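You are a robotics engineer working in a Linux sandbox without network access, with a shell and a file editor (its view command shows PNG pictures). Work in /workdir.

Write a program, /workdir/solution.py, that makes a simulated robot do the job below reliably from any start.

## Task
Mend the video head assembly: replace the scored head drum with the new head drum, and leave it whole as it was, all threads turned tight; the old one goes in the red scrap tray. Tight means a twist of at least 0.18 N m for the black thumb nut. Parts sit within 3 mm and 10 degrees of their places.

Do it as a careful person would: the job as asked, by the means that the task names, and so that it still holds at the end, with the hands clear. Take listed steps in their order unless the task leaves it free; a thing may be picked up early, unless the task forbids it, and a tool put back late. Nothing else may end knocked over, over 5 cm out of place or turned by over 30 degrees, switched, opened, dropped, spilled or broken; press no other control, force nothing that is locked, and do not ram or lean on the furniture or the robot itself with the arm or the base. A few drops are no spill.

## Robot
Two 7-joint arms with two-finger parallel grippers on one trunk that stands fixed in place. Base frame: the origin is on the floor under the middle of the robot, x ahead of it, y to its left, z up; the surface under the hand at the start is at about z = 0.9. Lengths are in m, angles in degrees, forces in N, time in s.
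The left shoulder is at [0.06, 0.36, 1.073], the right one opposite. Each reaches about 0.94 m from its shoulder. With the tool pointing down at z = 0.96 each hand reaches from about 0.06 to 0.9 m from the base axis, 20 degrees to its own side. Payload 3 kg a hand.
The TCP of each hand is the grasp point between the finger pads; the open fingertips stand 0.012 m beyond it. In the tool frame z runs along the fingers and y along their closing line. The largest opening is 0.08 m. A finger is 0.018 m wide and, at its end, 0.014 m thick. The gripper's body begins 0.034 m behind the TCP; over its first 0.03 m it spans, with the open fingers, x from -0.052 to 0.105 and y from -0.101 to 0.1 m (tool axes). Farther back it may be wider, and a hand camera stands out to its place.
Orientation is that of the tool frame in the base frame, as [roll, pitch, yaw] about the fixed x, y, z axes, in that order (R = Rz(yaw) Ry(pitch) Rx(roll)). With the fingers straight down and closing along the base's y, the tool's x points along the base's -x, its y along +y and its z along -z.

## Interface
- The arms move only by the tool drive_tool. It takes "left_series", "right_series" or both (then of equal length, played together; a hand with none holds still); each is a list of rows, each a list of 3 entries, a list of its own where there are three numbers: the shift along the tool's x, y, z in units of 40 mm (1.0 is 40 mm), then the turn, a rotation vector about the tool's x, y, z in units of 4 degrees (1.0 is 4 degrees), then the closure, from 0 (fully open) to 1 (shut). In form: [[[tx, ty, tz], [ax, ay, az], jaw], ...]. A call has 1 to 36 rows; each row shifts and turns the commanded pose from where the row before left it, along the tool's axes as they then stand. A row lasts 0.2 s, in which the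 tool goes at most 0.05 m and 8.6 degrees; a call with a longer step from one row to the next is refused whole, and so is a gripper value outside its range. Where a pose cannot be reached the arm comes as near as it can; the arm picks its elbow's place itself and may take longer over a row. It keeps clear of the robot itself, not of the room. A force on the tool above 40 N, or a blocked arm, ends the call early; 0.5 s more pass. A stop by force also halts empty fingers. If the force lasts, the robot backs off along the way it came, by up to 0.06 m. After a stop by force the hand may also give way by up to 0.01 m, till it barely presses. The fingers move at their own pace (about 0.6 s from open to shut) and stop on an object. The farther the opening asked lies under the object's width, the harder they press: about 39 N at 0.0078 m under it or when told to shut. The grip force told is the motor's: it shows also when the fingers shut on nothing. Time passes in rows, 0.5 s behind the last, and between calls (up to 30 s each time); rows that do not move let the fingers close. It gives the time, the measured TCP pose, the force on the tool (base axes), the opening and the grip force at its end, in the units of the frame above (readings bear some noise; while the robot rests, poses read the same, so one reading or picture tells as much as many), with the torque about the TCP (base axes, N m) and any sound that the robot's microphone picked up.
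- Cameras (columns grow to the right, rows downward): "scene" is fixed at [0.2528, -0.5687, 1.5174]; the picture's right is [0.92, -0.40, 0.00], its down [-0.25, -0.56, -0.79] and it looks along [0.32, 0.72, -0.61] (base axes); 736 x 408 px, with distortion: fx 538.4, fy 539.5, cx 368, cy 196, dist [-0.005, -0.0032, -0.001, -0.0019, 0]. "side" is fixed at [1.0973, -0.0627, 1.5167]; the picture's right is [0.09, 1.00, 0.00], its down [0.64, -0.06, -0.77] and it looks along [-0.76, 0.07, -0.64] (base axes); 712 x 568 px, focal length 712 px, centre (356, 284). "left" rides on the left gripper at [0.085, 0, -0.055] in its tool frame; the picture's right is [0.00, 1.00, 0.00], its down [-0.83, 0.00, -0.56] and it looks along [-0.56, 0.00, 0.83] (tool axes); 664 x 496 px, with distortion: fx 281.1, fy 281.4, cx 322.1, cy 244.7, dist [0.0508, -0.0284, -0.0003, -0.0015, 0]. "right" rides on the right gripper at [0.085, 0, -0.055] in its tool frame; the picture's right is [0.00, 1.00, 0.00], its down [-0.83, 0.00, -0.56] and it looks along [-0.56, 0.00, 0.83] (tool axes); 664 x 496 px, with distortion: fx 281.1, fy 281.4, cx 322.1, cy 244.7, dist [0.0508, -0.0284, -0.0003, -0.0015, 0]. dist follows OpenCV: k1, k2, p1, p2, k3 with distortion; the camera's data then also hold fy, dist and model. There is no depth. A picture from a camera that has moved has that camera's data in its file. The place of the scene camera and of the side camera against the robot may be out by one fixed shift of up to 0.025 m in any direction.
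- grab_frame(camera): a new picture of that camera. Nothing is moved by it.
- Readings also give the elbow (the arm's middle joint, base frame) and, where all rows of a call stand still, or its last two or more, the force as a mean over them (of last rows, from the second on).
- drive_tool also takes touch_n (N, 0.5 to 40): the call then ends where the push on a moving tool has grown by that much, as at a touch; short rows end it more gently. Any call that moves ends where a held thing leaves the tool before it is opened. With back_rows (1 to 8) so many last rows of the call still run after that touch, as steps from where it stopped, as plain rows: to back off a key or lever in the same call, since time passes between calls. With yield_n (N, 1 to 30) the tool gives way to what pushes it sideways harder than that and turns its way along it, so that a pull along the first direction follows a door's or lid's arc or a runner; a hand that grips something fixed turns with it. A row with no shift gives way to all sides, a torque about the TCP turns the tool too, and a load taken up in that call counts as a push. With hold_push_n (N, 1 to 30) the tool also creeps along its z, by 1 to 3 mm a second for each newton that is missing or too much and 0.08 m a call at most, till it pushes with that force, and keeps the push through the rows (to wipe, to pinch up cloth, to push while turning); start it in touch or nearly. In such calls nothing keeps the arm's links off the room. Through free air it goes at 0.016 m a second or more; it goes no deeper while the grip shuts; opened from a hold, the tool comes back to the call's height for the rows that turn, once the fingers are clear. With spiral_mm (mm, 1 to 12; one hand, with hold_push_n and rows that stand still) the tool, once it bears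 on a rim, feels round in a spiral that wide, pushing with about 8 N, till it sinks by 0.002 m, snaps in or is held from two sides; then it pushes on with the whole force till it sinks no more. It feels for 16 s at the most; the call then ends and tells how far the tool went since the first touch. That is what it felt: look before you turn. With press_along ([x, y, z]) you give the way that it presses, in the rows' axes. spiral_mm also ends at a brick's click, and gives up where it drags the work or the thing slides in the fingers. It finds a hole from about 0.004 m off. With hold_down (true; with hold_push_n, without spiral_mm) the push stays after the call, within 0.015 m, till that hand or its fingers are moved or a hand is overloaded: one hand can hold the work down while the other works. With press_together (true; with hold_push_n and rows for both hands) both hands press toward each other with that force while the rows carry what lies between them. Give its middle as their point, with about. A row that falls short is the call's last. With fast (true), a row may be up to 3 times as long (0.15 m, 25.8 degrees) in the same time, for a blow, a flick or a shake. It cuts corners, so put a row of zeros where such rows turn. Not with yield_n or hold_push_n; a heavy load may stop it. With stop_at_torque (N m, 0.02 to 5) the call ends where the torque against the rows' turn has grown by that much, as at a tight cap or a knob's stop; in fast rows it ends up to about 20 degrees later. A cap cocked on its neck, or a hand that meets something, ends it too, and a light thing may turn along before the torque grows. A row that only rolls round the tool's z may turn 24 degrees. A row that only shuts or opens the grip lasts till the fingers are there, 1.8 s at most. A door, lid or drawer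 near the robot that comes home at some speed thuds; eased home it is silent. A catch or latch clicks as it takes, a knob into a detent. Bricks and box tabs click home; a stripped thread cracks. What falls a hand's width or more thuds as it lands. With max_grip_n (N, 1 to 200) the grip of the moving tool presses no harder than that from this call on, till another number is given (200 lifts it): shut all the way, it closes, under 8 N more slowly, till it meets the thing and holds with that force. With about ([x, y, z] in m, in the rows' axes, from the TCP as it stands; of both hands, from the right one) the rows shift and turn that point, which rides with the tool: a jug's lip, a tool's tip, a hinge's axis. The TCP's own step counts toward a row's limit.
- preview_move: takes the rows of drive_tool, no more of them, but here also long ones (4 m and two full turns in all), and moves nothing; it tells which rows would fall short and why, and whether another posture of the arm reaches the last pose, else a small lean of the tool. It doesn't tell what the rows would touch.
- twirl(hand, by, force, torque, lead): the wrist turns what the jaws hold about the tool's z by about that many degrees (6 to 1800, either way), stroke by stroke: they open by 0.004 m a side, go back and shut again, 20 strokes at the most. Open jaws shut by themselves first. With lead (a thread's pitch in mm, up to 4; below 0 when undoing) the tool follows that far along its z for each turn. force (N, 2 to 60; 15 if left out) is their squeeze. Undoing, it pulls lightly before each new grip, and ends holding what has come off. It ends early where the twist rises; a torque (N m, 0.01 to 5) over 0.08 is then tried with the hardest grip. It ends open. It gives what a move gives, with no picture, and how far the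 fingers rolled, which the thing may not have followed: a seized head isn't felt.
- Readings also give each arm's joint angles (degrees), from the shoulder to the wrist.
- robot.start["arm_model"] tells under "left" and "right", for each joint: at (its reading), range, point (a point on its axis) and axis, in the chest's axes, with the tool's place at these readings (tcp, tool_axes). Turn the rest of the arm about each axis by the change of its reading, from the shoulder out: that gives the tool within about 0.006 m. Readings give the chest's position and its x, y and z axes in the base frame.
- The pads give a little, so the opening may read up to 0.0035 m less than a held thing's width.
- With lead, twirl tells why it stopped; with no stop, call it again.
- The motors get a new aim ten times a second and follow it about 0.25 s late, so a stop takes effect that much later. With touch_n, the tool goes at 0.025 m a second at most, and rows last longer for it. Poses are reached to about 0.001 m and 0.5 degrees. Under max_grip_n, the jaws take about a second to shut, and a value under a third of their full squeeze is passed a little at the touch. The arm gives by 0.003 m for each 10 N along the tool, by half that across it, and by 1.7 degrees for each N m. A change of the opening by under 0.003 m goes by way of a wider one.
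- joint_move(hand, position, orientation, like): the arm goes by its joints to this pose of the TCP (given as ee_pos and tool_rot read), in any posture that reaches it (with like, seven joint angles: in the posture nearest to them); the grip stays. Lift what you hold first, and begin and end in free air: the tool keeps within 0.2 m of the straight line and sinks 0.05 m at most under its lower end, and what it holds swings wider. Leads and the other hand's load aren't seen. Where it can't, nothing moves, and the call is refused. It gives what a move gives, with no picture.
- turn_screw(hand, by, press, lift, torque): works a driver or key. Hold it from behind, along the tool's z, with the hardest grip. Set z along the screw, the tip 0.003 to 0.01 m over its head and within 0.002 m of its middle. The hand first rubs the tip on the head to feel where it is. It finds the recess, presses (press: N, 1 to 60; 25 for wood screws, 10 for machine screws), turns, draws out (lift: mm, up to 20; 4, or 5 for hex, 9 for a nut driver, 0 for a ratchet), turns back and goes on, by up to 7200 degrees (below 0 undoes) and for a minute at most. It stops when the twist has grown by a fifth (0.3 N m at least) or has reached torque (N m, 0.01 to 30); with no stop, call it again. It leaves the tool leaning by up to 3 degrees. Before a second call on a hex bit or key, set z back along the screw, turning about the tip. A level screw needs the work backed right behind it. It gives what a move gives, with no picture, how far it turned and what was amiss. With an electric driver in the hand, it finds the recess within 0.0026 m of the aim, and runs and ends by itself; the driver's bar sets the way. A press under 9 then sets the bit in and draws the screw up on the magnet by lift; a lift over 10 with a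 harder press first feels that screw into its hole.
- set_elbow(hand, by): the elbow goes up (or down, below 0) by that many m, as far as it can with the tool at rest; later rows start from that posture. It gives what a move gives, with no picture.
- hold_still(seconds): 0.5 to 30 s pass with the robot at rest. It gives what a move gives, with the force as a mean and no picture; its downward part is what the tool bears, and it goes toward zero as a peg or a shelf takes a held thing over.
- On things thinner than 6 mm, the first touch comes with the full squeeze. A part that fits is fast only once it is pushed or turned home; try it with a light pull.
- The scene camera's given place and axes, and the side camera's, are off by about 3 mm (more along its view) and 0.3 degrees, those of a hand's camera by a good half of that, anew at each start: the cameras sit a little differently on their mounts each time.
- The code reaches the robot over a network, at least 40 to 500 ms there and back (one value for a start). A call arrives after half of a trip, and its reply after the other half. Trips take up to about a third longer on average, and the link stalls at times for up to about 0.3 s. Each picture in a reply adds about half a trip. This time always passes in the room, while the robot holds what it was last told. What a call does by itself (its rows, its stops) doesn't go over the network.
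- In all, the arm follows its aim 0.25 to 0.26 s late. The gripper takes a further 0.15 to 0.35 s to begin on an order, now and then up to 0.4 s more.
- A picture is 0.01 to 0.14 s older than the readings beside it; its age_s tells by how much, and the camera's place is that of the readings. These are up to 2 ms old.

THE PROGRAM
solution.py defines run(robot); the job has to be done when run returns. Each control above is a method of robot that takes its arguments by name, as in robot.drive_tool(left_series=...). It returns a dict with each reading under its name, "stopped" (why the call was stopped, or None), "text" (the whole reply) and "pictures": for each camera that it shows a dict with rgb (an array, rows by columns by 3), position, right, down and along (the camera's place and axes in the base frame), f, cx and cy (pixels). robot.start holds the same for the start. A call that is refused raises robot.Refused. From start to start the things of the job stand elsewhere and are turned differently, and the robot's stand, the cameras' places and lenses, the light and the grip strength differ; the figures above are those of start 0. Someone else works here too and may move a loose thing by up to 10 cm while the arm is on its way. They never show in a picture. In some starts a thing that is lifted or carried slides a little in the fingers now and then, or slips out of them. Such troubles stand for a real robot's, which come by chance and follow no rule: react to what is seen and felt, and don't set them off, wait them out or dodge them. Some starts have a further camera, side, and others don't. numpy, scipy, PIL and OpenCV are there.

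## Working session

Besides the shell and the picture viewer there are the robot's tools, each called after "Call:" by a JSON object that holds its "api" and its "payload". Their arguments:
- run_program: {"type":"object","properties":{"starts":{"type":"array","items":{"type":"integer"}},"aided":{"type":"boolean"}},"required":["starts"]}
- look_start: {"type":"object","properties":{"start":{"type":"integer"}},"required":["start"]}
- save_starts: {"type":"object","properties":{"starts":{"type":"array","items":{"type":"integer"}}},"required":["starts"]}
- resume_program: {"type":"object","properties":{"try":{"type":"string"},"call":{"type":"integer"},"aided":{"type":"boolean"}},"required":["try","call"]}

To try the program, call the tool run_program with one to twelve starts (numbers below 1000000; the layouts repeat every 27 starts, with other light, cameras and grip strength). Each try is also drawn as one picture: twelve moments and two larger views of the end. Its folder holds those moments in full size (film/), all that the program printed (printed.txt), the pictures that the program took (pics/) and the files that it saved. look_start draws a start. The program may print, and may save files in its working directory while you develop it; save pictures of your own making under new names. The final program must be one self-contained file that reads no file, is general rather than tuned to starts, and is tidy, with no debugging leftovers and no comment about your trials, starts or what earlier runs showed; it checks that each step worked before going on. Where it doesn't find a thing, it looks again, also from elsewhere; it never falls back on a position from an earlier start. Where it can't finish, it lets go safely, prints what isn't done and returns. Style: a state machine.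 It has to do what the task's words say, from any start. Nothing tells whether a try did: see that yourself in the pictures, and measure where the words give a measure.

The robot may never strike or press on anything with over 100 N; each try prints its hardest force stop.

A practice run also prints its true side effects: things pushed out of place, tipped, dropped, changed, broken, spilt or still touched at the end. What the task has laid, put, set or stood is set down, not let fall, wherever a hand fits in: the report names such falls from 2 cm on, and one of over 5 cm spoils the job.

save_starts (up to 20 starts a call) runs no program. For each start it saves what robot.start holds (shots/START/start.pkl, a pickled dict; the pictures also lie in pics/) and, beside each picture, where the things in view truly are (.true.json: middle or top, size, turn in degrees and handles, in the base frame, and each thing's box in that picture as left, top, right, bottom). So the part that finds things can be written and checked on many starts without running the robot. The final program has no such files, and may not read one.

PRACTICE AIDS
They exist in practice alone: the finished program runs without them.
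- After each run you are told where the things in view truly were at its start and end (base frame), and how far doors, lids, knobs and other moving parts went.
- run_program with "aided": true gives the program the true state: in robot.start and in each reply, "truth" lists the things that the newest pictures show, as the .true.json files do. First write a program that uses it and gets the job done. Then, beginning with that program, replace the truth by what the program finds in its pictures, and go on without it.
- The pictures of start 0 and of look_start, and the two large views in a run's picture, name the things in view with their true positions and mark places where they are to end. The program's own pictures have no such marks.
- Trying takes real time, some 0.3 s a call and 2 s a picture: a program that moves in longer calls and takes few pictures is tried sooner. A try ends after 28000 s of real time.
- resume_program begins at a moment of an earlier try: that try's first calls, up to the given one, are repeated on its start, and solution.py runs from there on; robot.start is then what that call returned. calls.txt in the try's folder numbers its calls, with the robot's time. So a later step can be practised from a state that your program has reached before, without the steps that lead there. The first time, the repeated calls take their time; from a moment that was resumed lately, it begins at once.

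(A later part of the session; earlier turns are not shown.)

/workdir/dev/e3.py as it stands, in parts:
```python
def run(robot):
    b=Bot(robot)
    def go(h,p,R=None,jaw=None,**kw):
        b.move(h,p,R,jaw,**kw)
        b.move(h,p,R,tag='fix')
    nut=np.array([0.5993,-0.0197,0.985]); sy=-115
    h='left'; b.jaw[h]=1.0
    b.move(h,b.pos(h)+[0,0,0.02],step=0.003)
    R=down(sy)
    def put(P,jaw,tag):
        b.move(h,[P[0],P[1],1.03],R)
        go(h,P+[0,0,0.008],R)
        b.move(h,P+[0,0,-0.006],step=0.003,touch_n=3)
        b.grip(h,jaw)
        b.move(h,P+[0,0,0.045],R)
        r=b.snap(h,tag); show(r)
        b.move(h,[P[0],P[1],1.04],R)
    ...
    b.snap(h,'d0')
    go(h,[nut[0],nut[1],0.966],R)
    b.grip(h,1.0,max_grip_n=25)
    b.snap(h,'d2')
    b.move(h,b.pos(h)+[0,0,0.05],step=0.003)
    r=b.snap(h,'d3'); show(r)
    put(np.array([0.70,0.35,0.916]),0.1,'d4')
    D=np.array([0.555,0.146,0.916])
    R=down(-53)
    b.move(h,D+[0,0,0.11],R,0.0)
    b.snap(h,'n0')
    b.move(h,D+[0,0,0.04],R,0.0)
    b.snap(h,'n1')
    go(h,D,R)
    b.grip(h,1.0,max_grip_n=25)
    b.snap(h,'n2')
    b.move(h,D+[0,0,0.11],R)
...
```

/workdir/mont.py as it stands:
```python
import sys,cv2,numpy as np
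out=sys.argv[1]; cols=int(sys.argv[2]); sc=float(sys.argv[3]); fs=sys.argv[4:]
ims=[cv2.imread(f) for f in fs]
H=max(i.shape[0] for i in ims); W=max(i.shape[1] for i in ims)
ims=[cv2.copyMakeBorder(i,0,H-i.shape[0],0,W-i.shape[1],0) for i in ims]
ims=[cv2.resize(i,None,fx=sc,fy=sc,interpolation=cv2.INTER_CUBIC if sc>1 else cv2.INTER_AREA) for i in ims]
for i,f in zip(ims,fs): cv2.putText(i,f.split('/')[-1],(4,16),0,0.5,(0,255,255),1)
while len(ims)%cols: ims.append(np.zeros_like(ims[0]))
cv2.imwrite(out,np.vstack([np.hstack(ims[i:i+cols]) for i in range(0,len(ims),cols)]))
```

View /workdir/v/a.png

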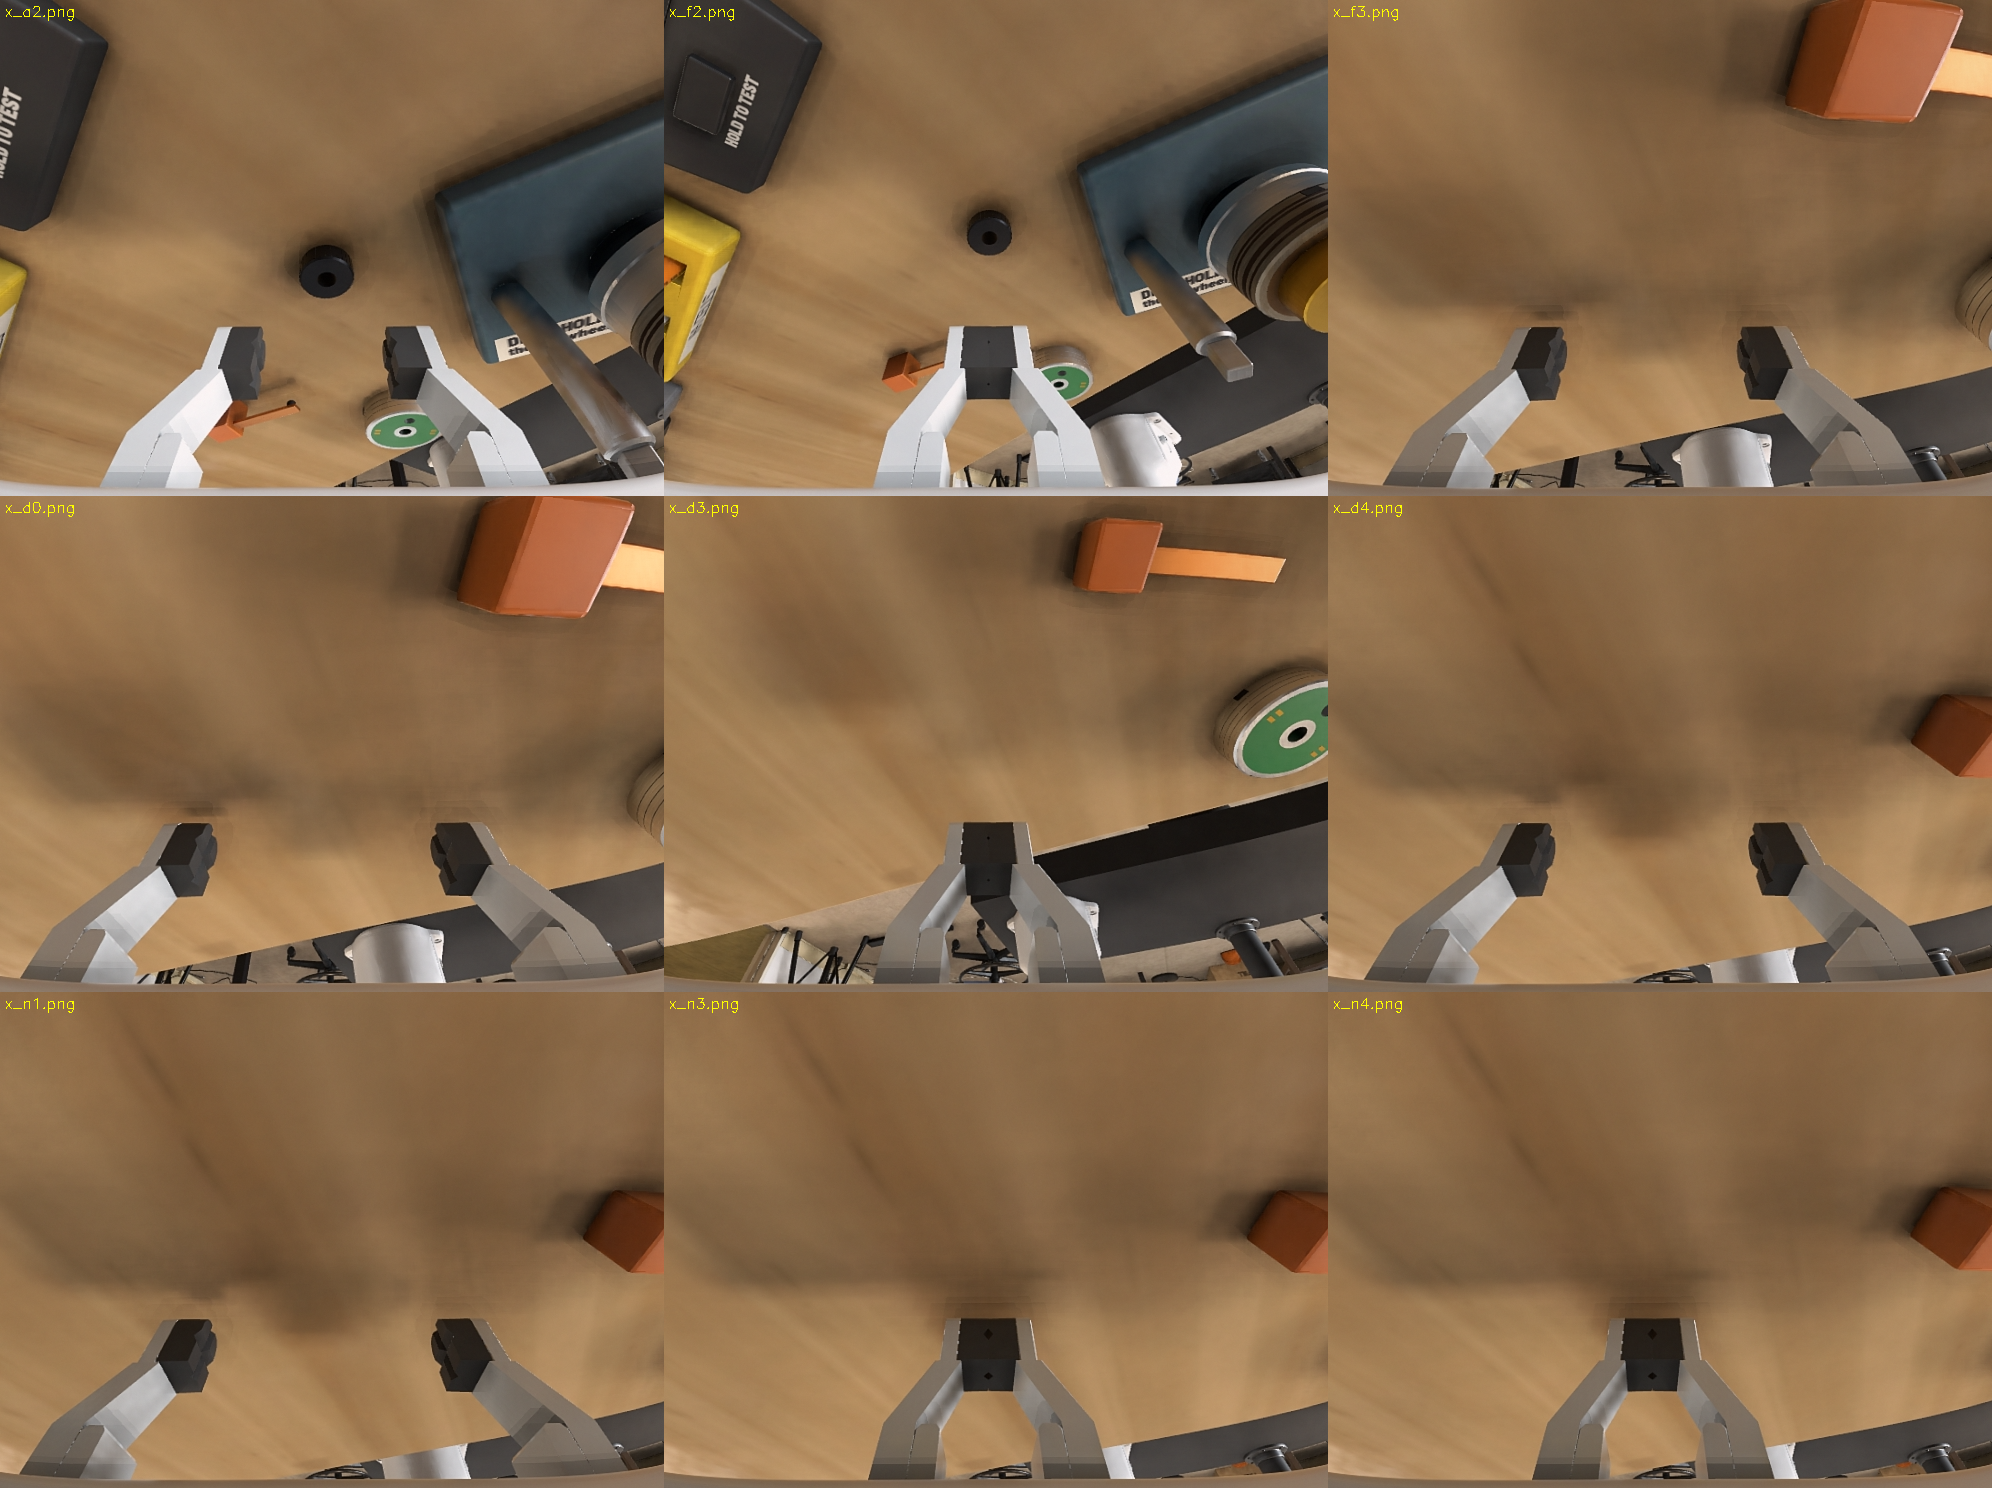

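```bash
cd /workdir; cat > dev/lib.py <<'E'
import numpy as np, cv2, pickle
from scipy.spatial.transform import Rotation as Ro
np.set_printoptions(precision=4,suppress=True,linewidth=200)
def down(yaw, pitch=0.0):
    return Ro.from_euler('z',yaw,degrees=True).as_matrix()@Ro.from_euler('y',-pitch,degrees=True).as_matrix()@np.diag([-1.,1,-1])
def wrap(a): return (a+180)%360-180
class Bot:
    def __init__(s,robot):
        s.r=robot; s.last=robot.start; s.jaw={'left':0.,'right':0.}
    def pos(s,h): return np.array(s.last[h+'_ee_pos'],float)
    def rot(s,h): return Ro.from_euler('xyz',s.last[h+'_tool_rot'],degrees=True).as_matrix()
    def yaw(s,h):
        R=s.rot(h); y=np.degrees(np.arctan2(-R[0,1],R[1,1])); sg=1 if h=='left' else -1
        p=s.pos(h); g=np.degrees(np.arctan2(p[1]-sg*0.36,p[0]-0.06))+sg*s.last[h+'_joint angles'][6]
        return g+wrap(y-g)
    def tilt(s,h):
        R=s.rot(h); return np.degrees(np.arctan2(-R[2,0],-R[2,2]))
    def note(s,r,tag,h):
        s.last=r
        extra=[l[:150] for l in r['text'].split('\n') if not l.startswith(('left_','right_','time_s','chest','left joints allow','right joints allow','stops so far'))]
        print(f"[{tag}] t={r.get('time_s')} p={r.get(h+'_ee_pos')} y={s.yaw(h):.1f} t={s.tilt(h):.1f} F={r.get(h+'_wrist_force')} T={r.get(h+'_ft_torque')} w={r.get(h+'_gripper_width')} g={r.get(h+'_grip_force')}",' | '.join(extra))
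        return r
    def rows(s,h,p,yaw=None,tilt=0.0,jaw=None,step=0.04,turn=8.0):
        p0,R0,y0,t0=s.pos(h),s.rot(h),s.yaw(h),s.tilt(h)
        if yaw is None: yaw=y0
        if jaw is not None: s.jaw[h]=jaw
        p=np.array(p,float)
        n=max(1,int(np.ceil(np.linalg.norm(p-p0)/step)),int(np.ceil((np.hypot(yaw-y0,tilt-t0)+0.5)/turn)))
        out=[]; Rk=R0
        for k in range(1,n+1):
            Rn=down(y0+(yaw-y0)*k/n,t0+(tilt-t0)*k/n)
            out.append([list(map(float,Rk.T@(p-p0)/n/0.04)),list(map(float,Ro.from_matrix(Rk.T@Rn).as_rotvec(degrees=True)/4)),s.jaw[h]])
            Rk=Rn
        return out
    def move(s,h,p,yaw=None,jaw=None,tilt=0.0,step=0.04,turn=7.5,still=0,tag='move',**kw):
        rows=s.rows(h,p,yaw,tilt,jaw,step,turn)+[[[0,0,0],[0,0,0],s.jaw[h]]]*still
        for i in range(0,len(rows),36):
            r=s.note(s.r.drive_tool(**{h+'_series':rows[i:i+36]},**kw),tag,h)
            if r['stopped']: break
        return r
    def stay(s,h,n,tag='stay',**kw):
        return s.note(s.r.drive_tool(**{h+'_series':[[[0,0,0],[0,0,0],s.jaw[h]]]*n},**kw),tag,h)
    def grip(s,h,jaw,**kw):
        s.jaw[h]=jaw
        return s.stay(h,1,'grip',**kw)
    def snap(s,c,name):
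        r=s.r.grab_frame(camera=c); p=r['pictures'][c]
        cv2.imwrite(f'x_{name}.png',p['rgb'][:,:,::-1])
        pickle.dump((p,{k:v for k,v in s.last.items() if k!='pictures'},r.get('truth')),open(f'x_{name}.pkl','wb'))
        return r
def truth(r,name):
    for t in r['truth']:
        if t['name']==name and 'centre' in t: return t
def show(r):
    N={'video head stand':'stand','new head drum':'new','scored head drum':'old','brass flywheel disc':'fly','black thumb nut':'nut','orange brush arm':'brush'}
    print('   TRUE',' '.join(f"{N[t['name']]}{t['centre']}{t['yaw']:.0f}/{t['tilt']}" for t in r['truth'] if 'tilt' in t and t['name'] in N))
E
sed -i 's/R=down(sy)/R=sy/; s/R=down(-53)/R=-53/' dev/e3.py; cat dev/lib.py dev/e3.py > solution.py
```

```text
(no output)
```

Call:
{"api": "resume_program", "payload": {"try": "006_start0", "call": 53, "aided": true}}

```text
start 0: the program ran to its end; ended at 338 s after 55 calls; force stops 0; side effects: vd drum is still touched; picture: runs/010_start0/film.png
truly, at the start (base frame, m): video head stand middle [0.6, -0.017, 0.946], turned -115.0 degrees; new head drum middle [0.555, 0.146, 0.908], turned -53.0 degrees; brass flywheel disc middle [0.599, -0.02, 0.972], turned -115.0 degrees; black thumb nut middle [0.599, -0.02, 0.985], turned -115.0 degrees; orange brush arm middle [0.611, 0.006, 0.991], turned -115.0 degrees; scored head drum middle [0.599, -0.02, 0.958], turned -115.0 degrees; red scrap tray top [0.657, -0.21, 0.904], turned -96.0 degrees; red scrap tray middle [0.657, -0.21, 0.912], turned -96.0 degrees; rechargeable cell middle [0.813, 0.19, 0.93], turned -90.0 degrees; rechargeable cell middle [0.813, 0.24, 0.93], turned -90.0 degrees; rechargeable cell middle [0.813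, 0.29, 0.93], turned -90.0 degrees; rechargeable cell middle [0.847, 0.24, 0.93], turned -90.0 degrees; cell tester test key middle [0.817, 0.09, 0.921], slid to -0.0 (shut 0.0, open 0.002); lens cloth middle [0.623, -0.372, 0.9]; cell block middle [0.83, 0.24, 0.912], turned -90.0 degrees; rechargeable cell middle [0.847, 0.29, 0.93], turned -90.0 degrees
truly, at the end (base frame, m): video head stand middle [0.601, -0.017, 0.946], turned -115.0 degrees; new head drum middle [0.6, -0.018, 1.004], turned -115.0 degrees; brass flywheel disc middle [0.601, 0.29, 0.906], turned -115.0 degrees; black thumb nut middle [0.719, 0.111, 0.907], turned -24.0 degrees; orange brush arm middle [0.65, 0.196, 0.91], turned -115.0 degrees; scored head drum middle [0.701, 0.351, 0.908], turned -115.0 degrees; red scrap tray top [0.657, -0.21, 0.904], turned -96.0 degrees; red scrap tray middle [0.657, -0.21, 0.912], turned -96.0 degrees; lens cap middle [0.85, -0.07, 0.984], turned 0.0 degrees; cell tester test key middle [0.817, 0.09, 0.921], slid to -0.0 (shut 0.0, open 0.002); camera lens middle [0.85, -0.07, 0.937], turned 0.0 degrees; polarising filter middle [0.82, -0.18, 0.903], turned 0.0 degrees; cell tester middle [0.85, 0.09, 0.918], turned -90.0 degrees; rechargeable cell middle [0.813, 0.19, 0.93], turned -90.0 degrees; rechargeable cell middle [0.813, 0.24, 0.93], turned -90.0 degrees; media drawer middle [0.679, 0.23, 0.775], slid to 0.0 (shut 0.0, open 0.36)
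truly, parts that move: cell tester test key slides from 0 (shut) to 2 (open) mm: -0 at the start, -0 to -0 on the way, -0 at the end; media drawer slides from 0 (shut) to 360 (open) mm: 0 at the start, 0 to 0 on the way, 0 at the end; battery charger power switch turns from -7 (shut) to 7 (open) degrees: -7 at the start, -7 to -7 on the way, -7 at the end; cell charger refresh key slides from 0 (shut) to 2 (open) mm: -0 at the start, -0 to -0 on the way, -0 at the end
2 F=[-0.2, -1.3, -0.9] T=[0.06, -0.01, 0.01] w=0.054 g=23.9 
[move] t=316.6 p=[0.7018, 0.3496, 0.9244] y=-115.0 t=-0.3 F=[-0.2, 0.4, -0.2] T=[-0.01, -0.01, 0.03] w=0.054 g=24.0 
[fix] t=317.5 p=[0.7002, 0.3502, 0.9233] y=-115.0 t=0.3 F=[-0.2, 0.6, -1.0] T=[0.0, -0.03, -0.03] w=0.054 g=24.4 
[move] t=319.2 p=[0.7005, 0.3506, 0.9155] y=-115.0 t=-0.2 F=[-0.3, 0.4, 0.3] T=[-0.01, 0.01, -0.01] w=0.054 g=23.9 stopped in row 5 (left hand): the force on the tool changed by as much as was asked; the commanded pose now lies on the row's line, as far along as th
[grip] t=320.4 p=[0.7005, 0.3506, 0.9155] y=-115.0 t=-0.2 F=[0.3, 0.2, 0.1] T=[-0.01, 0.0, 0.01] w=0.0722 g=0.1 
[move] t=321.5 p=[0.6989, 0.3494, 0.9617] y=-115.1 t=0.1 F=[1.1, -0.4, -1.4] T=[0.05, 0.02, 0.02] w=0.0722 g=0.1 
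   TRUE stand[0.601, -0.017, 0.946]-115/0 new[0.555, 0.146, 0.908]-53/0 fly[0.601, 0.29, 0.906]-115/0 nut[0.719, 0.111, 0.907]-24/0 brush[0.65, 0.196, 0.91]-115/0 old[0.701, 0.351, 0.908]-115/0
[move] t=322.9 p=[0.6988, 0.3521, 1.04] y=-115.0 t=0.2 F=[0.0, 0.7, -0.5] T=[0.02, 0.04, -0.01] w=0.0722 g=0.0 
[move] t=325.3 p=[0.5576, 0.1449, 1.0215] y=-52.7 t=-0.3 F=[0.2, 0.3, 0.1] T=[-0.04, 0.04, -0.01] w=0.08 g=0.2 
[move] t=326.7 p=[0.5546, 0.1448, 0.9587] y=-53.5 t=0.1 F=[0.0, -0.5, -0.5] T=[-0.01, 0.01, -0.02] w=0.08 g=0.0 
[move] t=328.2 p=[0.5567, 0.148, 0.9162] y=-53.0 t=0.2 F=[-0.2, 0.1, 0.6] T=[0.01, 0.03, -0.02] w=0.08 g=0.0 
[fix] t=329.1 p=[0.5545, 0.1457, 0.9164] y=-53.0 t=-0.3 F=[0.3, -1.0, -0.1] T=[0.0, 0.02, -0.01] w=0.08 g=0.0 
[grip] t=331.1 p=[0.5544, 0.1456, 0.9162] y=-53.0 t=-0.2 F=[1.1, 0.1, 0.2] T=[-0.02, 0.04, 0.0] w=0.0539 g=23.9 
[move] t=332.7 p=[0.5539, 0.146, 1.0267] y=-52.9 t=-0.0 F=[0.1, 0.0, -1.4] T=[-0.02, 0.02, 0.01] w=0.0539 g=24.3 
   TRUE stand[0.601, -0.017, 0.946]-115/0 new[0.553, 0.146, 1.018]-53/0 fly[0.601, 0.29, 0.906]-115/0 nut[0.719, 0.111, 0.907]-24/0 brush[0.65, 0.196, 0.91]-115/0 old[0.701, 0.351, 0.908]-115/0
[move] t=335.5 p=[0.6, -0.0209, 1.0265] y=-114.6 t=-0.0 F=[0.1, 0.0, -1.8] T=[-0.01, 0.0, -0.01] w=0.0539 g=24.0 
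[move] t=336.4 p=[0.5996, -0.0199, 1.0102] y=-115.0 t=0.1 F=[-0.3, -0.4, -1.0] T=[0.02, -0.01, 0.02] w=0.0539 g=23.8 
[fix] t=337.2 p=[0.6001, -0.0192, 1.0124] y=-115.0 t=0.1 F=[0.4, -0.4, -1.3] T=[-0.03, -0.02, 0.0] w=0.0539 g=23.6 
   TRUE stand[0.601, -0.017, 0.946]-115/0 new[0.6, -0.018, 1.004]-115/0 fly[0.601, 0.29, 0.906]-115/0 nut[0.719, 0.111, 0.907]-24/0 brush[0.65, 0.196, 0.91]-115/0 old[0.701, 0.351, 0.908]-115/0
```

```bash
cd /workdir; d=runs/010_start0; grep -E "grip|stopped|reach" $d/printed.txt | cut -c1-160; tail -1 $d/calls.txt; python3 mont.py v/a.png 3 0.8 $d/x_f{2,3}.png $d/x_d{0,3}.png $d/x_n{1,4}.png
```

```text
[move] t=278.2 p=[0.7194, 0.1109, 0.9147] y=-114.8 t=0.2 F=[-0.1, 0.1, -0.5] T=[0.0, 0.02, 0.0] w=0.0247 g=18.6 stopped in row 5 (left hand): the force on the t
[grip] t=279.4 p=[0.7194, 0.1109, 0.9147] y=-114.8 t=0.2 F=[0.0, -0.6, -1.0] T=[0.0, 0.03, -0.01] w=0.0437 g=0.0 
[grip] t=287.6 p=[0.5999, -0.0194, 0.9806] y=-115.0 t=-0.0 F=[0.8, 0.2, 0.0] T=[-0.04, -0.02, 0.03] w=0.0402 g=23.4 
[move] t=297.3 p=[0.601, 0.2904, 0.9145] y=-115.0 t=0.1 F=[-0.1, -0.3, 0.1] T=[0.0, -0.04, 0.0] w=0.0402 g=23.0 stopped in row 5 (left hand): the force on the t
[grip] t=298.6 p=[0.6009, 0.2904, 0.9144] y=-115.0 t=0.1 F=[0.8, 0.2, 0.5] T=[-0.03, 0.0, 0.0] w=0.0645 g=0.0 
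[grip] t=307.8 p=[0.5995, -0.02, 0.9656] y=-115.0 t=-0.0 F=[0.4, -0.3, 0.6] T=[0.01, 0.02, -0.04] w=0.054 g=24.0 
[move] t=319.2 p=[0.7005, 0.3506, 0.9155] y=-115.0 t=-0.2 F=[-0.3, 0.4, 0.3] T=[-0.01, 0.01, -0.01] w=0.054 g=23.9 stopped in row 5 (left hand): the force on th
[grip] t=320.4 p=[0.7005, 0.3506, 0.9155] y=-115.0 t=-0.2 F=[0.3, 0.2, 0.1] T=[-0.01, 0.0, 0.01] w=0.0722 g=0.1 
[grip] t=331.1 p=[0.5544, 0.1456, 0.9162] y=-53.0 t=-0.2 F=[1.1, 0.1, 0.2] T=[-0.02, 0.04, 0.0] w=0.0539 g=23.9 
108 337.4 s grab_frame
```

View /workdir/v/a.png

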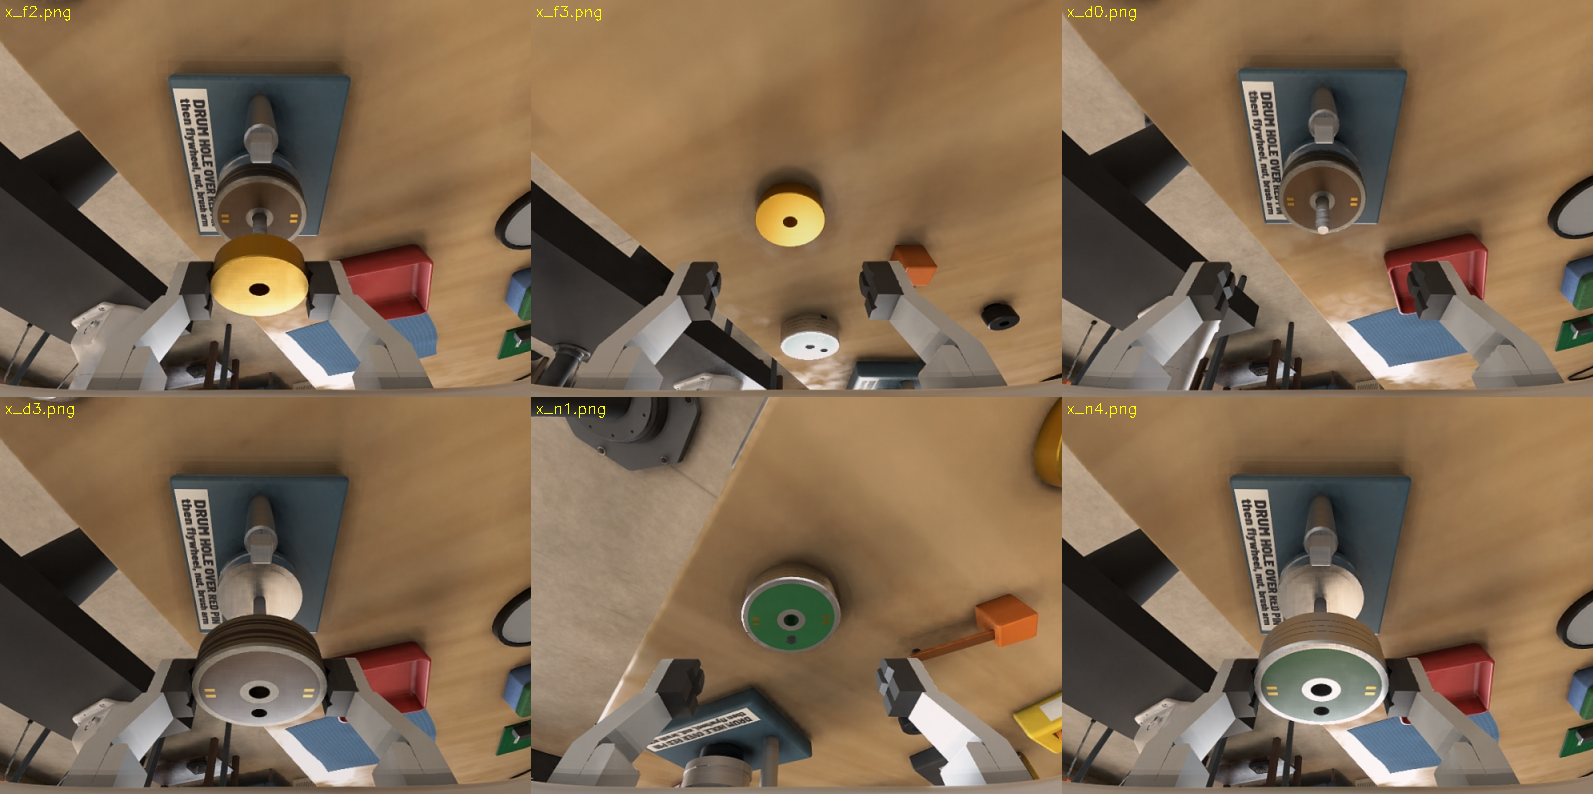

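```bash
cd /workdir; cat > dev/e3.py <<'E'
def run(robot):
    b=Bot(robot)
    def go(h,p,R=None,jaw=None,**kw):
        b.move(h,p,R,jaw,**kw)
        b.move(h,p,R,tag='fix')
    S=np.array([0.5993,-0.0205,0]); sy=-115
    h='left'; b.jaw[h]=1.0
    for off,dy in [((0,0),0),((0.0015,0),0),((0,0.003),6),((-0.002,-0.002),-12)]:
        print('=== offset',off,dy)
        P=S+[off[0],off[1],0]
        go(h,P+[0,0,1.011],sy+dy)
        r=b.move(h,P+[0,0,0.990],step=0.002,touch_n=4)
        if r['stopped']:
            b.stay(h,10,'spiral',hold_push_n=6,spiral_mm=4)
        p=b.pos(h)
        if p[2]>0.968:
            b.move(h,[p[0],p[1],0.960],step=0.003,touch_n=8)
        show(b.snap(h,f'i{dy}'))
        p=b.pos(h)
        b.move(h,[p[0],p[1],1.014],step=0.004)
E
cat dev/lib.py dev/e3.py > solution.py
```

```text
(no output)
```

Call:
{"api": "resume_program", "payload": {"try": "010_start0", "call": 108, "aided": true}}

```text
start 0: the program ran to its end; ended at 394 s after 25 calls; force stops 0; side effects: vd drum is still touched; picture: runs/011_start0/film.png
truly, at the start (base frame, m): video head stand middle [0.6, -0.017, 0.946], turned -115.0 degrees; new head drum middle [0.555, 0.146, 0.908], turned -53.0 degrees; brass flywheel disc middle [0.599, -0.02, 0.972], turned -115.0 degrees; black thumb nut middle [0.599, -0.02, 0.985], turned -115.0 degrees; orange brush arm middle [0.611, 0.006, 0.991], turned -115.0 degrees; scored head drum middle [0.599, -0.02, 0.958], turned -115.0 degrees; red scrap tray top [0.657, -0.21, 0.904], turned -96.0 degrees; red scrap tray middle [0.657, -0.21, 0.912], turned -96.0 degrees; rechargeable cell middle [0.813, 0.19, 0.93], turned -90.0 degrees; rechargeable cell middle [0.813, 0.24, 0.93],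 turned -90.0 degrees; rechargeable cell middle [0.813, 0.29, 0.93], turned -90.0 degrees; rechargeable cell middle [0.847, 0.24, 0.93], turned -90.0 degrees; cell tester test key middle [0.817, 0.09, 0.921], slid to -0.0 (shut 0.0, open 0.002); lens cloth middle [0.623, -0.372, 0.9]; cell block middle [0.83, 0.24, 0.912], turned -90.0 degrees; rechargeable cell middle [0.847, 0.29, 0.93], turned -90.0 degrees
truly, at the end (base frame, m): video head stand middle [0.601, -0.017, 0.946], turned -115.0 degrees; new head drum middle [0.598, -0.02, 1.007], turned -127.0 degrees; brass flywheel disc middle [0.601, 0.29, 0.906], turned -115.0 degrees; black thumb nut middle [0.72, 0.111, 0.907], turned -25.0 degrees; orange brush arm middle [0.65, 0.196, 0.91], turned -115.0 degrees; scored head drum middle [0.7, 0.35, 0.908], turned -115.0 degrees; red scrap tray top [0.657, -0.21, 0.904], turned -96.0 degrees; red scrap tray middle [0.657, -0.21, 0.912], turned -96.0 degrees; lens cap middle [0.85, -0.07, 0.984], turned 0.0 degrees; camera lens middle [0.85, -0.07, 0.937], turned 0.0 degrees; polarising filter middle [0.82, -0.18, 0.903], turned 0.0 degrees; cell tester middle [0.85, 0.09, 0.918], turned -90.0 degrees; rechargeable cell middle [0.813, 0.19, 0.93], turned -90.0 degrees; rechargeable cell middle [0.813, 0.24, 0.93], turned -90.0 degrees; media drawer middle [0.679, 0.23, 0.775], slid to 0.0 (shut 0.0, open 0.36); cell block middle [0.83, 0.24, 0.912], turned -90.0 degrees
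truly, parts that move: cell tester test key slides from 0 (shut) to 2 (open) mm: -0 at the start, -0 to -0 on the way, -0 at the end; media drawer slides from 0 (shut) to 360 (open) mm: 0 at the start, 0 to 0 on the way, 0 at the end; battery charger power switch turns from -7 (shut) to 7 (open) degrees: -7 at the start, -7 to -7 on the way, -7 at the end; cell charger refresh key slides from 0 (shut) to 2 (open) mm: -0 at the start, -0 to -0 on the way, -0 at the end
y=-109.0 t=0.1 F=[-0.6, 0.0, -0.7] T=[0.02, 0.0, -0.03] w=0.0537 g=24.5 
[fix] t=365.0 p=[0.5986, -0.0169, 1.0116] y=-109.1 t=0.1 F=[-0.2, 0.7, -1.6] T=[0.0, -0.04, 0.0] w=0.0537 g=24.3 
[move] t=366.5 p=[0.5993, -0.0173, 1.0071] y=-109.1 t=0.1 F=[-0.1, 0.5, 0.5] T=[0.02, -0.01, -0.03] w=0.0537 g=24.1 stopped in row 4 (left hand): the force on the tool changed by as much as was asked; the commanded pose now lies on the row's line, as far along as th
[spiral] t=375.8 p=[0.5986, -0.0206, 0.9648] y=-109.1 t=-0.2 F=[-0.5, 0.8, 1.1] T=[0.02, -0.05, -0.01] w=0.0537 g=24.0 the left tool went since the first touch: [-0.0006, -0.0036, -0.0423] | stopped in row 10 (left hand): it sank and bears again, or is held from two sides; the commanded pose is now the measured one
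   TRUE stand[0.601, -0.017, 0.946]-115/0 new[0.599, -0.02, 0.958]-109/0 fly[0.601, 0.29, 0.906]-115/0 nut[0.72, 0.111, 0.907]-25/0 brush[0.65, 0.196, 0.91]-115/0 old[0.7, 0.35, 0.908]-115/0
[move] t=379.3 p=[0.5982, -0.0208, 1.0142] y=-109.1 t=-0.2 F=[0.3, 0.0, -1.7] T=[-0.04, -0.03, -0.01] w=0.0537 g=23.9 
=== offset (-0.002, -0.002) -12
[move] t=380.6 p=[0.5982, -0.0228, 1.0106] y=-126.8 t=0.2 F=[0.4, -1.3, -1.5] T=[-0.02, 0.01, -0.01] w=0.0537 g=23.5 
[fix] t=381.4 p=[0.5972, -0.0223, 1.0117] y=-127.2 t=0.2 F=[-0.4, 0.3, -1.3] T=[-0.01, -0.01, 0.02] w=0.0537 g=24.4 
[move] t=383.0 p=[0.5973, -0.0223, 1.0071] y=-127.2 t=0.2 F=[0.3, -0.2, 0.3] T=[0.02, 0.0, 0.02] w=0.0537 g=24.2 stopped in row 4 (left hand): the force on the tool changed by as much as was asked; the commanded pose now lies on the row's line, as far along as th
[spiral] t=389.0 p=[0.5988, -0.0206, 0.9706] y=-127.2 t=0.5 F=[0.4, 0.3, -0.4] T=[-0.02, 0.04, -0.01] w=0.0537 g=24.2 the left tool went since the first touch: [0.0013, 0.0017, -0.0365] | stopped in row 10 (left hand): it sank and bears again, or is held from two sides; the commanded pose is now the measured one
[move] t=390.3 p=[0.5988, -0.0206, 0.9706] y=-127.2 t=0.3 F=[-0.3, -0.3, 0.1] T=[-0.03, 0.0, 0.02] w=0.0537 g=24.6 stopped in row 3 (left hand): the force on the tool changed by as much as was asked; the commanded pose now lies on the row's line, as far along as th
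   TRUE stand[0.601, -0.017, 0.946]-115/0 new[0.599, -0.02, 0.964]-127/0 fly[0.601, 0.29, 0.906]-115/0 nut[0.72, 0.111, 0.907]-25/0 brush[0.65, 0.196, 0.91]-115/0 old[0.7, 0.35, 0.908]-115/0
[move] t=393.5 p=[0.5976, -0.0209, 1.0139] y=-127.2 t=-0.0 F=[-0.3, -0.3, -0.7] T=[0.01, 0.0, 0.04] w=0.0537 g=24.0
```

```bash
cd /workdir; d=runs/011_start0; cut -c1-330 $d/printed.txt | sed 's/stopped in row.*/TOUCH/; s/ fly.*//' | grep -v fix
```

```text
=== offset (0, 0) 0
[move] t=337.5 p=[0.599, -0.0195, 1.0112] y=-115.1 t=0.1 F=[0.2, -0.4, -1.0] T=[-0.02, 0.02, -0.02] w=0.0537 g=24.2 
[move] t=340.1 p=[0.6002, -0.0206, 1.0063] y=-115.1 t=-0.3 F=[-0.5, -0.7, -0.5] T=[-0.02, -0.03, 0.0] w=0.0537 g=24.3 TOUCH
[spiral] t=346.0 p=[0.5994, -0.0205, 0.9649] y=-115.0 t=-0.4 F=[0.4, -0.2, -0.1] T=[-0.01, 0.02, -0.01] w=0.0537 g=24.2 the left tool went since the first touch: [-0.0007, -0.0002, -0.0412] | TOUCH
   TRUE stand[0.601, -0.017, 0.946]-115/0 new[0.6, -0.02, 0.958]-115/0
[move] t=349.6 p=[0.599, -0.0207, 1.0157] y=-115.1 t=0.0 F=[-0.1, -0.3, -1.5] T=[0.02, 0.01, 0.02] w=0.0537 g=24.5 
=== offset (0.0015, 0) 0
[move] t=350.4 p=[0.6003, -0.0201, 1.0105] y=-115.0 t=-0.0 F=[0.6, 1.2, -2.1] T=[0.01, -0.01, 0.01] w=0.0537 g=24.2 
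[move] t=352.9 p=[0.6005, -0.0204, 1.0067] y=-115.0 t=-0.0 F=[0.0, -0.3, -0.6] T=[0.01, -0.03, -0.01] w=0.0537 g=24.1 TOUCH
[spiral] t=359.6 p=[0.5993, -0.0202, 0.9647] y=-115.0 t=-0.2 F=[-0.8, -0.7, 0.5] T=[0.01, -0.03, 0.01] w=0.0537 g=23.8 the left tool went since the first touch: [-0.0009, 0.0002, -0.0414] | TOUCH
   TRUE stand[0.601, -0.017, 0.946]-115/0 new[0.6, -0.02, 0.958]-115/0
[move] t=363.2 p=[0.5992, -0.0203, 1.0136] y=-115.0 t=-0.2 F=[0.7, 0.3, -0.8] T=[-0.03, 0.02, -0.01] w=0.0537 g=23.7 
=== offset (0, 0.003) 6
[move] t=364.1 p=[0.6001, -0.0183, 1.0109] y=-109.0 t=0.1 F=[-0.6, 0.0, -0.7] T=[0.02, 0.0, -0.03] w=0.0537 g=24.5 
[move] t=366.5 p=[0.5993, -0.0173, 1.0071] y=-109.1 t=0.1 F=[-0.1, 0.5, 0.5] T=[0.02, -0.01, -0.03] w=0.0537 g=24.1 TOUCH
[spiral] t=375.8 p=[0.5986, -0.0206, 0.9648] y=-109.1 t=-0.2 F=[-0.5, 0.8, 1.1] T=[0.02, -0.05, -0.01] w=0.0537 g=24.0 the left tool went since the first touch: [-0.0006, -0.0036, -0.0423] | TOUCH
   TRUE stand[0.601, -0.017, 0.946]-115/0 new[0.599, -0.02, 0.958]-109/0
[move] t=379.3 p=[0.5982, -0.0208, 1.0142] y=-109.1 t=-0.2 F=[0.3, 0.0, -1.7] T=[-0.04, -0.03, -0.01] w=0.0537 g=23.9 
=== offset (-0.002, -0.002) -12
[move] t=380.6 p=[0.5982, -0.0228, 1.0106] y=-126.8 t=0.2 F=[0.4, -1.3, -1.5] T=[-0.02, 0.01, -0.01] w=0.0537 g=23.5 
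[move] t=383.0 p=[0.5973, -0.0223, 1.0071] y=-127.2 t=0.2 F=[0.3, -0.2, 0.3] T=[0.02, 0.0, 0.02] w=0.0537 g=24.2 TOUCH
[spiral] t=389.0 p=[0.5988, -0.0206, 0.9706] y=-127.2 t=0.5 F=[0.4, 0.3, -0.4] T=[-0.02, 0.04, -0.01] w=0.0537 g=24.2 the left tool went since the first touch: [0.0013, 0.0017, -0.0365] | TOUCH
[move] t=390.3 p=[0.5988, -0.0206, 0.9706] y=-127.2 t=0.3 F=[-0.3, -0.3, 0.1] T=[-0.03, 0.0, 0.02] w=0.0537 g=24.6 TOUCH
   TRUE stand[0.601, -0.017, 0.946]-115/0 new[0.599, -0.02, 0.964]-127/0
[move] t=393.5 p=[0.5976, -0.0209, 1.0139] y=-127.2 t=-0.0 F=[-0.3, -0.3, -0.7] T=[0.01, 0.0, 0.04] w=0.0537 g=24.0 
```

```bash
cd /workdir; sed -n 107,116p runs/011_start0/calls.txt; cat > dev/e3.py <<'E'
def run(robot):
    b=Bot(robot)
    def go(h,p,R=None,jaw=None,**kw):
        b.move(h,p,R,jaw,**kw)
        b.move(h,p,R,tag='fix')
    S=np.array([0.5993,-0.0205,0]); sy=-115
    h='left'; b.jaw[h]=1.0
    go(h,S+[0,0,1.011],sy)
    r=b.move(h,S+[0,0,0.990],step=0.002,touch_n=4)
    b.stay(h,10,'spiral',hold_push_n=6,spiral_mm=4)
    b.grip(h,0.15)
    b.move(h,b.pos(h)+[0,0,0.06],step=0.02)
    b.snap(h,'seat')
    F=np.array([0.601,0.29,0.915])
    b.move(h,F+[0,0,0.11],sy,0.2)
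    go(h,F,sy)
    b.grip(h,1.0,max_grip_n=25)
    b.move(h,F+[0,0,0.11],sy)
    b.move(h,S+[0,0,1.025],sy)
    go(h,S+[0.0015,0.001,1.011],sy)
    b.snap(h,'flyheld')
    r=b.move(h,S+[0.0015,0.001,0.990],step=0.002,touch_n=4)
    b.stay(h,10,'spiral',hold_push_n=6,spiral_mm=4)
    b.grip(h,0.3)
    b.move(h,b.pos(h)+[0,0,0.045],step=0.02)
    show(b.snap(h,'fly'))
    N=np.array([0.7195,0.111,0.9145])
    b.move(h,N+[0,0,0.11],sy,0.4)
    go(h,N,sy)
    b.grip(h,1.0,max_grip_n=25)
    b.move(h,N+[0,0,0.11],sy)
    b.move(h,S+[0,0,1.025],sy)
    go(h,S+[0.0015,0.001,1.011],sy)
    b.snap(h,'nutheld')
    r=b.move(h,S+[0.0015,0.001,0.990],step=0.002,touch_n=4)
    b.stay(h,10,'spiral',hold_push_n=5,spiral_mm=4)
    show(b.snap(h,'nuton'))
    for k in range(3):
        r=b.note(robot.twirl(hand=h,by=1080,force=20,lead=1.25,torque=0.3),'twirl',h)
        show(b.snap(h,f't{k}'))
        if r['stopped']: break
E
cat dev/lib.py dev/e3.py > solution.py
```

```text
107 336.3 s drive_tool
108 336.5 s grab_frame
109 337.5 s drive_tool
110 338.3 s drive_tool
111 340.1 s drive_tool
112 346.0 s drive_tool
113 346.2 s grab_frame
114 349.6 s drive_tool
115 350.4 s drive_tool
116 351.4 s drive_tool
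```

Call:
{"api": "resume_program", "payload": {"try": "010_start0", "call": 108, "aided": true}}

```text
start 0: the program ran to its end; ended at 581 s after 39 calls; force stops 1, the hardest at 40 N; side effects: none; picture: runs/012_start0/film.png
truly, at the start (base frame, m): video head stand middle [0.6, -0.017, 0.946], turned -115.0 degrees; new head drum middle [0.555, 0.146, 0.908], turned -53.0 degrees; brass flywheel disc middle [0.599, -0.02, 0.972], turned -115.0 degrees; black thumb nut middle [0.599, -0.02, 0.985], turned -115.0 degrees; orange brush arm middle [0.611, 0.006, 0.991], turned -115.0 degrees; scored head drum middle [0.599, -0.02, 0.958], turned -115.0 degrees; red scrap tray top [0.657, -0.21, 0.904], turned -96.0 degrees; red scrap tray middle [0.657, -0.21, 0.912], turned -96.0 degrees; rechargeable cell middle [0.813, 0.19, 0.93], turned -90.0 degrees; rechargeable cell middle [0.813, 0.24, 0.93], turned -90.0 degrees; rechargeable cell middle [0.813, 0.29, 0.93], turned -90.0 degrees; rechargeable cell middle [0.847, 0.24, 0.93], turned -90.0 degrees; cell tester test key middle [0.817, 0.09, 0.921], slid to -0.0 (shut 0.0, open 0.002); lens cloth middle [0.623, -0.372, 0.9]; cell block middle [0.83, 0.24, 0.912], turned -90.0 degrees; rechargeable cell middle [0.847, 0.29, 0.93], turned -90.0 degrees
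truly, at the end (base frame, m): video head stand middle [0.6, -0.017, 0.946], turned -115.0 degrees; new head drum middle [0.599, -0.02, 0.958], turned -115.0 degrees; brass flywheel disc middle [0.567, 0.282, 0.906], turned -115.0 degrees; black thumb nut middle [0.599, -0.02, 0.985], turned -25.0 degrees; orange brush arm middle [0.65, 0.196, 0.91], turned -115.0 degrees; scored head drum middle [0.7, 0.35, 0.908], turned -115.0 degrees; red scrap tray top [0.657, -0.21, 0.904], turned -96.0 degrees; red scrap tray middle [0.657, -0.21, 0.912], turned -96.0 degrees; cell tester test key middle [0.817, 0.09, 0.921], slid to -0.0 (shut 0.0, open 0.002); lens cap middle [0.85, -0.07, 0.984], turned 0.0 degrees; camera lens middle [0.85, -0.07, 0.937], turned 0.0 degrees; polarising filter middle [0.82, -0.18, 0.903], turned 0.0 degrees; cell tester middle [0.85, 0.09, 0.918], turned -90.0 degrees; rechargeable cell middle [0.813, 0.19, 0.93], turned -90.0 degrees; media drawer middle [0.679, 0.23, 0.775], slid to 0.0 (shut 0.0, open 0.36); rechargeable cell middle [0.813, 0.24, 0.93], turned -90.0 degrees
truly, parts that move: cell tester test key slides from 0 (shut) to 2 (open) mm: -0 at the start, -0 to -0 on the way, -0 at the end; media drawer slides from 0 (shut) to 360 (open) mm: 0 at the start, 0 to 0 on the way, 0 at the end; cell charger refresh key slides from 0 (shut) to 2 (open) mm: -0 at the start, -0 to -0 on the way, -0 at the end
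=-114.9 t=0.2 F=[0.0, -0.3, 0.3] T=[-0.01, 0.0, -0.01] w=0.0481 g=0.0 
[grip] t=391.5 p=[0.7193, 0.1113, 0.9143] y=-114.9 t=0.3 F=[0.3, 0.2, -1.1] T=[-0.03, -0.01, 0.0] w=0.0248 g=22.9 
[move] t=392.8 p=[0.7183, 0.1098, 1.0241] y=-114.9 t=-0.2 F=[0.5, 0.1, -1.6] T=[-0.01, 0.0, -0.03] w=0.0248 g=23.5 
[move] t=394.5 p=[0.6004, -0.0181, 1.0293] y=-114.9 t=-0.3 F=[0.6, 0.0, -1.4] T=[0.02, 0.04, 0.0] w=0.0248 g=23.1 
[move] t=395.4 p=[0.5997, -0.0203, 1.0093] y=-114.9 t=0.3 F=[0.3, 0.2, 0.2] T=[0.0, -0.04, -0.01] w=0.0248 g=22.4 
[fix] t=396.2 p=[0.6017, -0.0197, 1.0108] y=-115.3 t=-0.1 F=[-0.1, 0.1, -0.7] T=[-0.03, 0.01, -0.01] w=0.0248 g=22.5 
[move] t=397.9 p=[0.6015, -0.02, 1.0065] y=-115.3 t=-0.0 F=[-0.2, 0.2, 0.1] T=[0.02, -0.03, 0.02] w=0.0248 g=22.7 stopped in row 4 (left hand): the force on the tool changed by as much as was asked; the commanded pose now lies on the row's line, as far along as th
[spiral] t=402.6 p=[0.5992, -0.0197, 0.9996] y=-115.3 t=0.0 F=[0.2, -0.1, -0.4] T=[0.0, 0.0, 0.0] w=0.0248 g=22.8 the left tool went since the first touch: [-0.0022, 0.001, -0.0066] | stopped in row 10 (left hand): it sank and bears again, or is held from two sides; the commanded pose is now the measured one
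   TRUE stand[0.601, -0.017, 0.946]-115/0 new[0.599, -0.02, 0.958]-115/0 fly[0.567, 0.282, 0.906]-115/0 nut[0.599, -0.02, 0.992]-25/0 brush[0.65, 0.196, 0.91]-115/0 old[0.7, 0.35, 0.908]-115/0
[twirl] t=466.8 p=[0.5993, -0.02, 0.9969] y=-255.9 t=0.8 F=[0.6, -0.5, 0.4] T=[0.04, 0.0, 0.0] w=0.0388 g=0.1 fingers rolled: 1040.0 | strokes: 7
   TRUE stand[0.6, -0.017, 0.946]-115/0 new[0.599, -0.02, 0.958]-115/0 fly[0.567, 0.282, 0.906]-115/0 nut[0.599, -0.02, 0.989]15/0 brush[0.65, 0.196, 0.91]-115/0 old[0.7, 0.35, 0.908]-115/0
[twirl] t=529.8 p=[0.5989, -0.0195, 0.9937] y=-256.1 t=0.9 F=[-0.5, 0.3, 0.0] T=[-0.02, 0.01, -0.01] w=0.0388 g=0.1 fingers rolled: 900.0 | strokes: 6
   TRUE stand[0.6, -0.017, 0.946]-115/0 new[0.599, -0.02, 0.958]-115/0 fly[0.567, 0.282, 0.906]-115/0 nut[0.599, -0.02, 0.986]-166/0 brush[0.65, 0.196, 0.91]-115/0 old[0.7, 0.35, 0.908]-115/0
[twirl] t=580.6 p=[0.599, -0.0197, 0.9933] y=-175.4 t=-0.4 F=[-0.2, 0.1, 0.3] T=[-0.04, 0.0, 0.02] w=0.0384 g=0.0 fingers rolled: 453.0 | strokes: 5 | stopped: the twist at the wrist rose to the torque asked for
   TRUE stand[0.6, -0.017, 0.946]-115/0 new[0.599, -0.02, 0.958]-115/0 fly[0.567, 0.282, 0.906]-115/0 nut[0.599, -0.02, 0.985]-25/0 brush[0.65, 0.196, 0.91]-115/0 old[0.7, 0.35, 0.908]-115/0
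```

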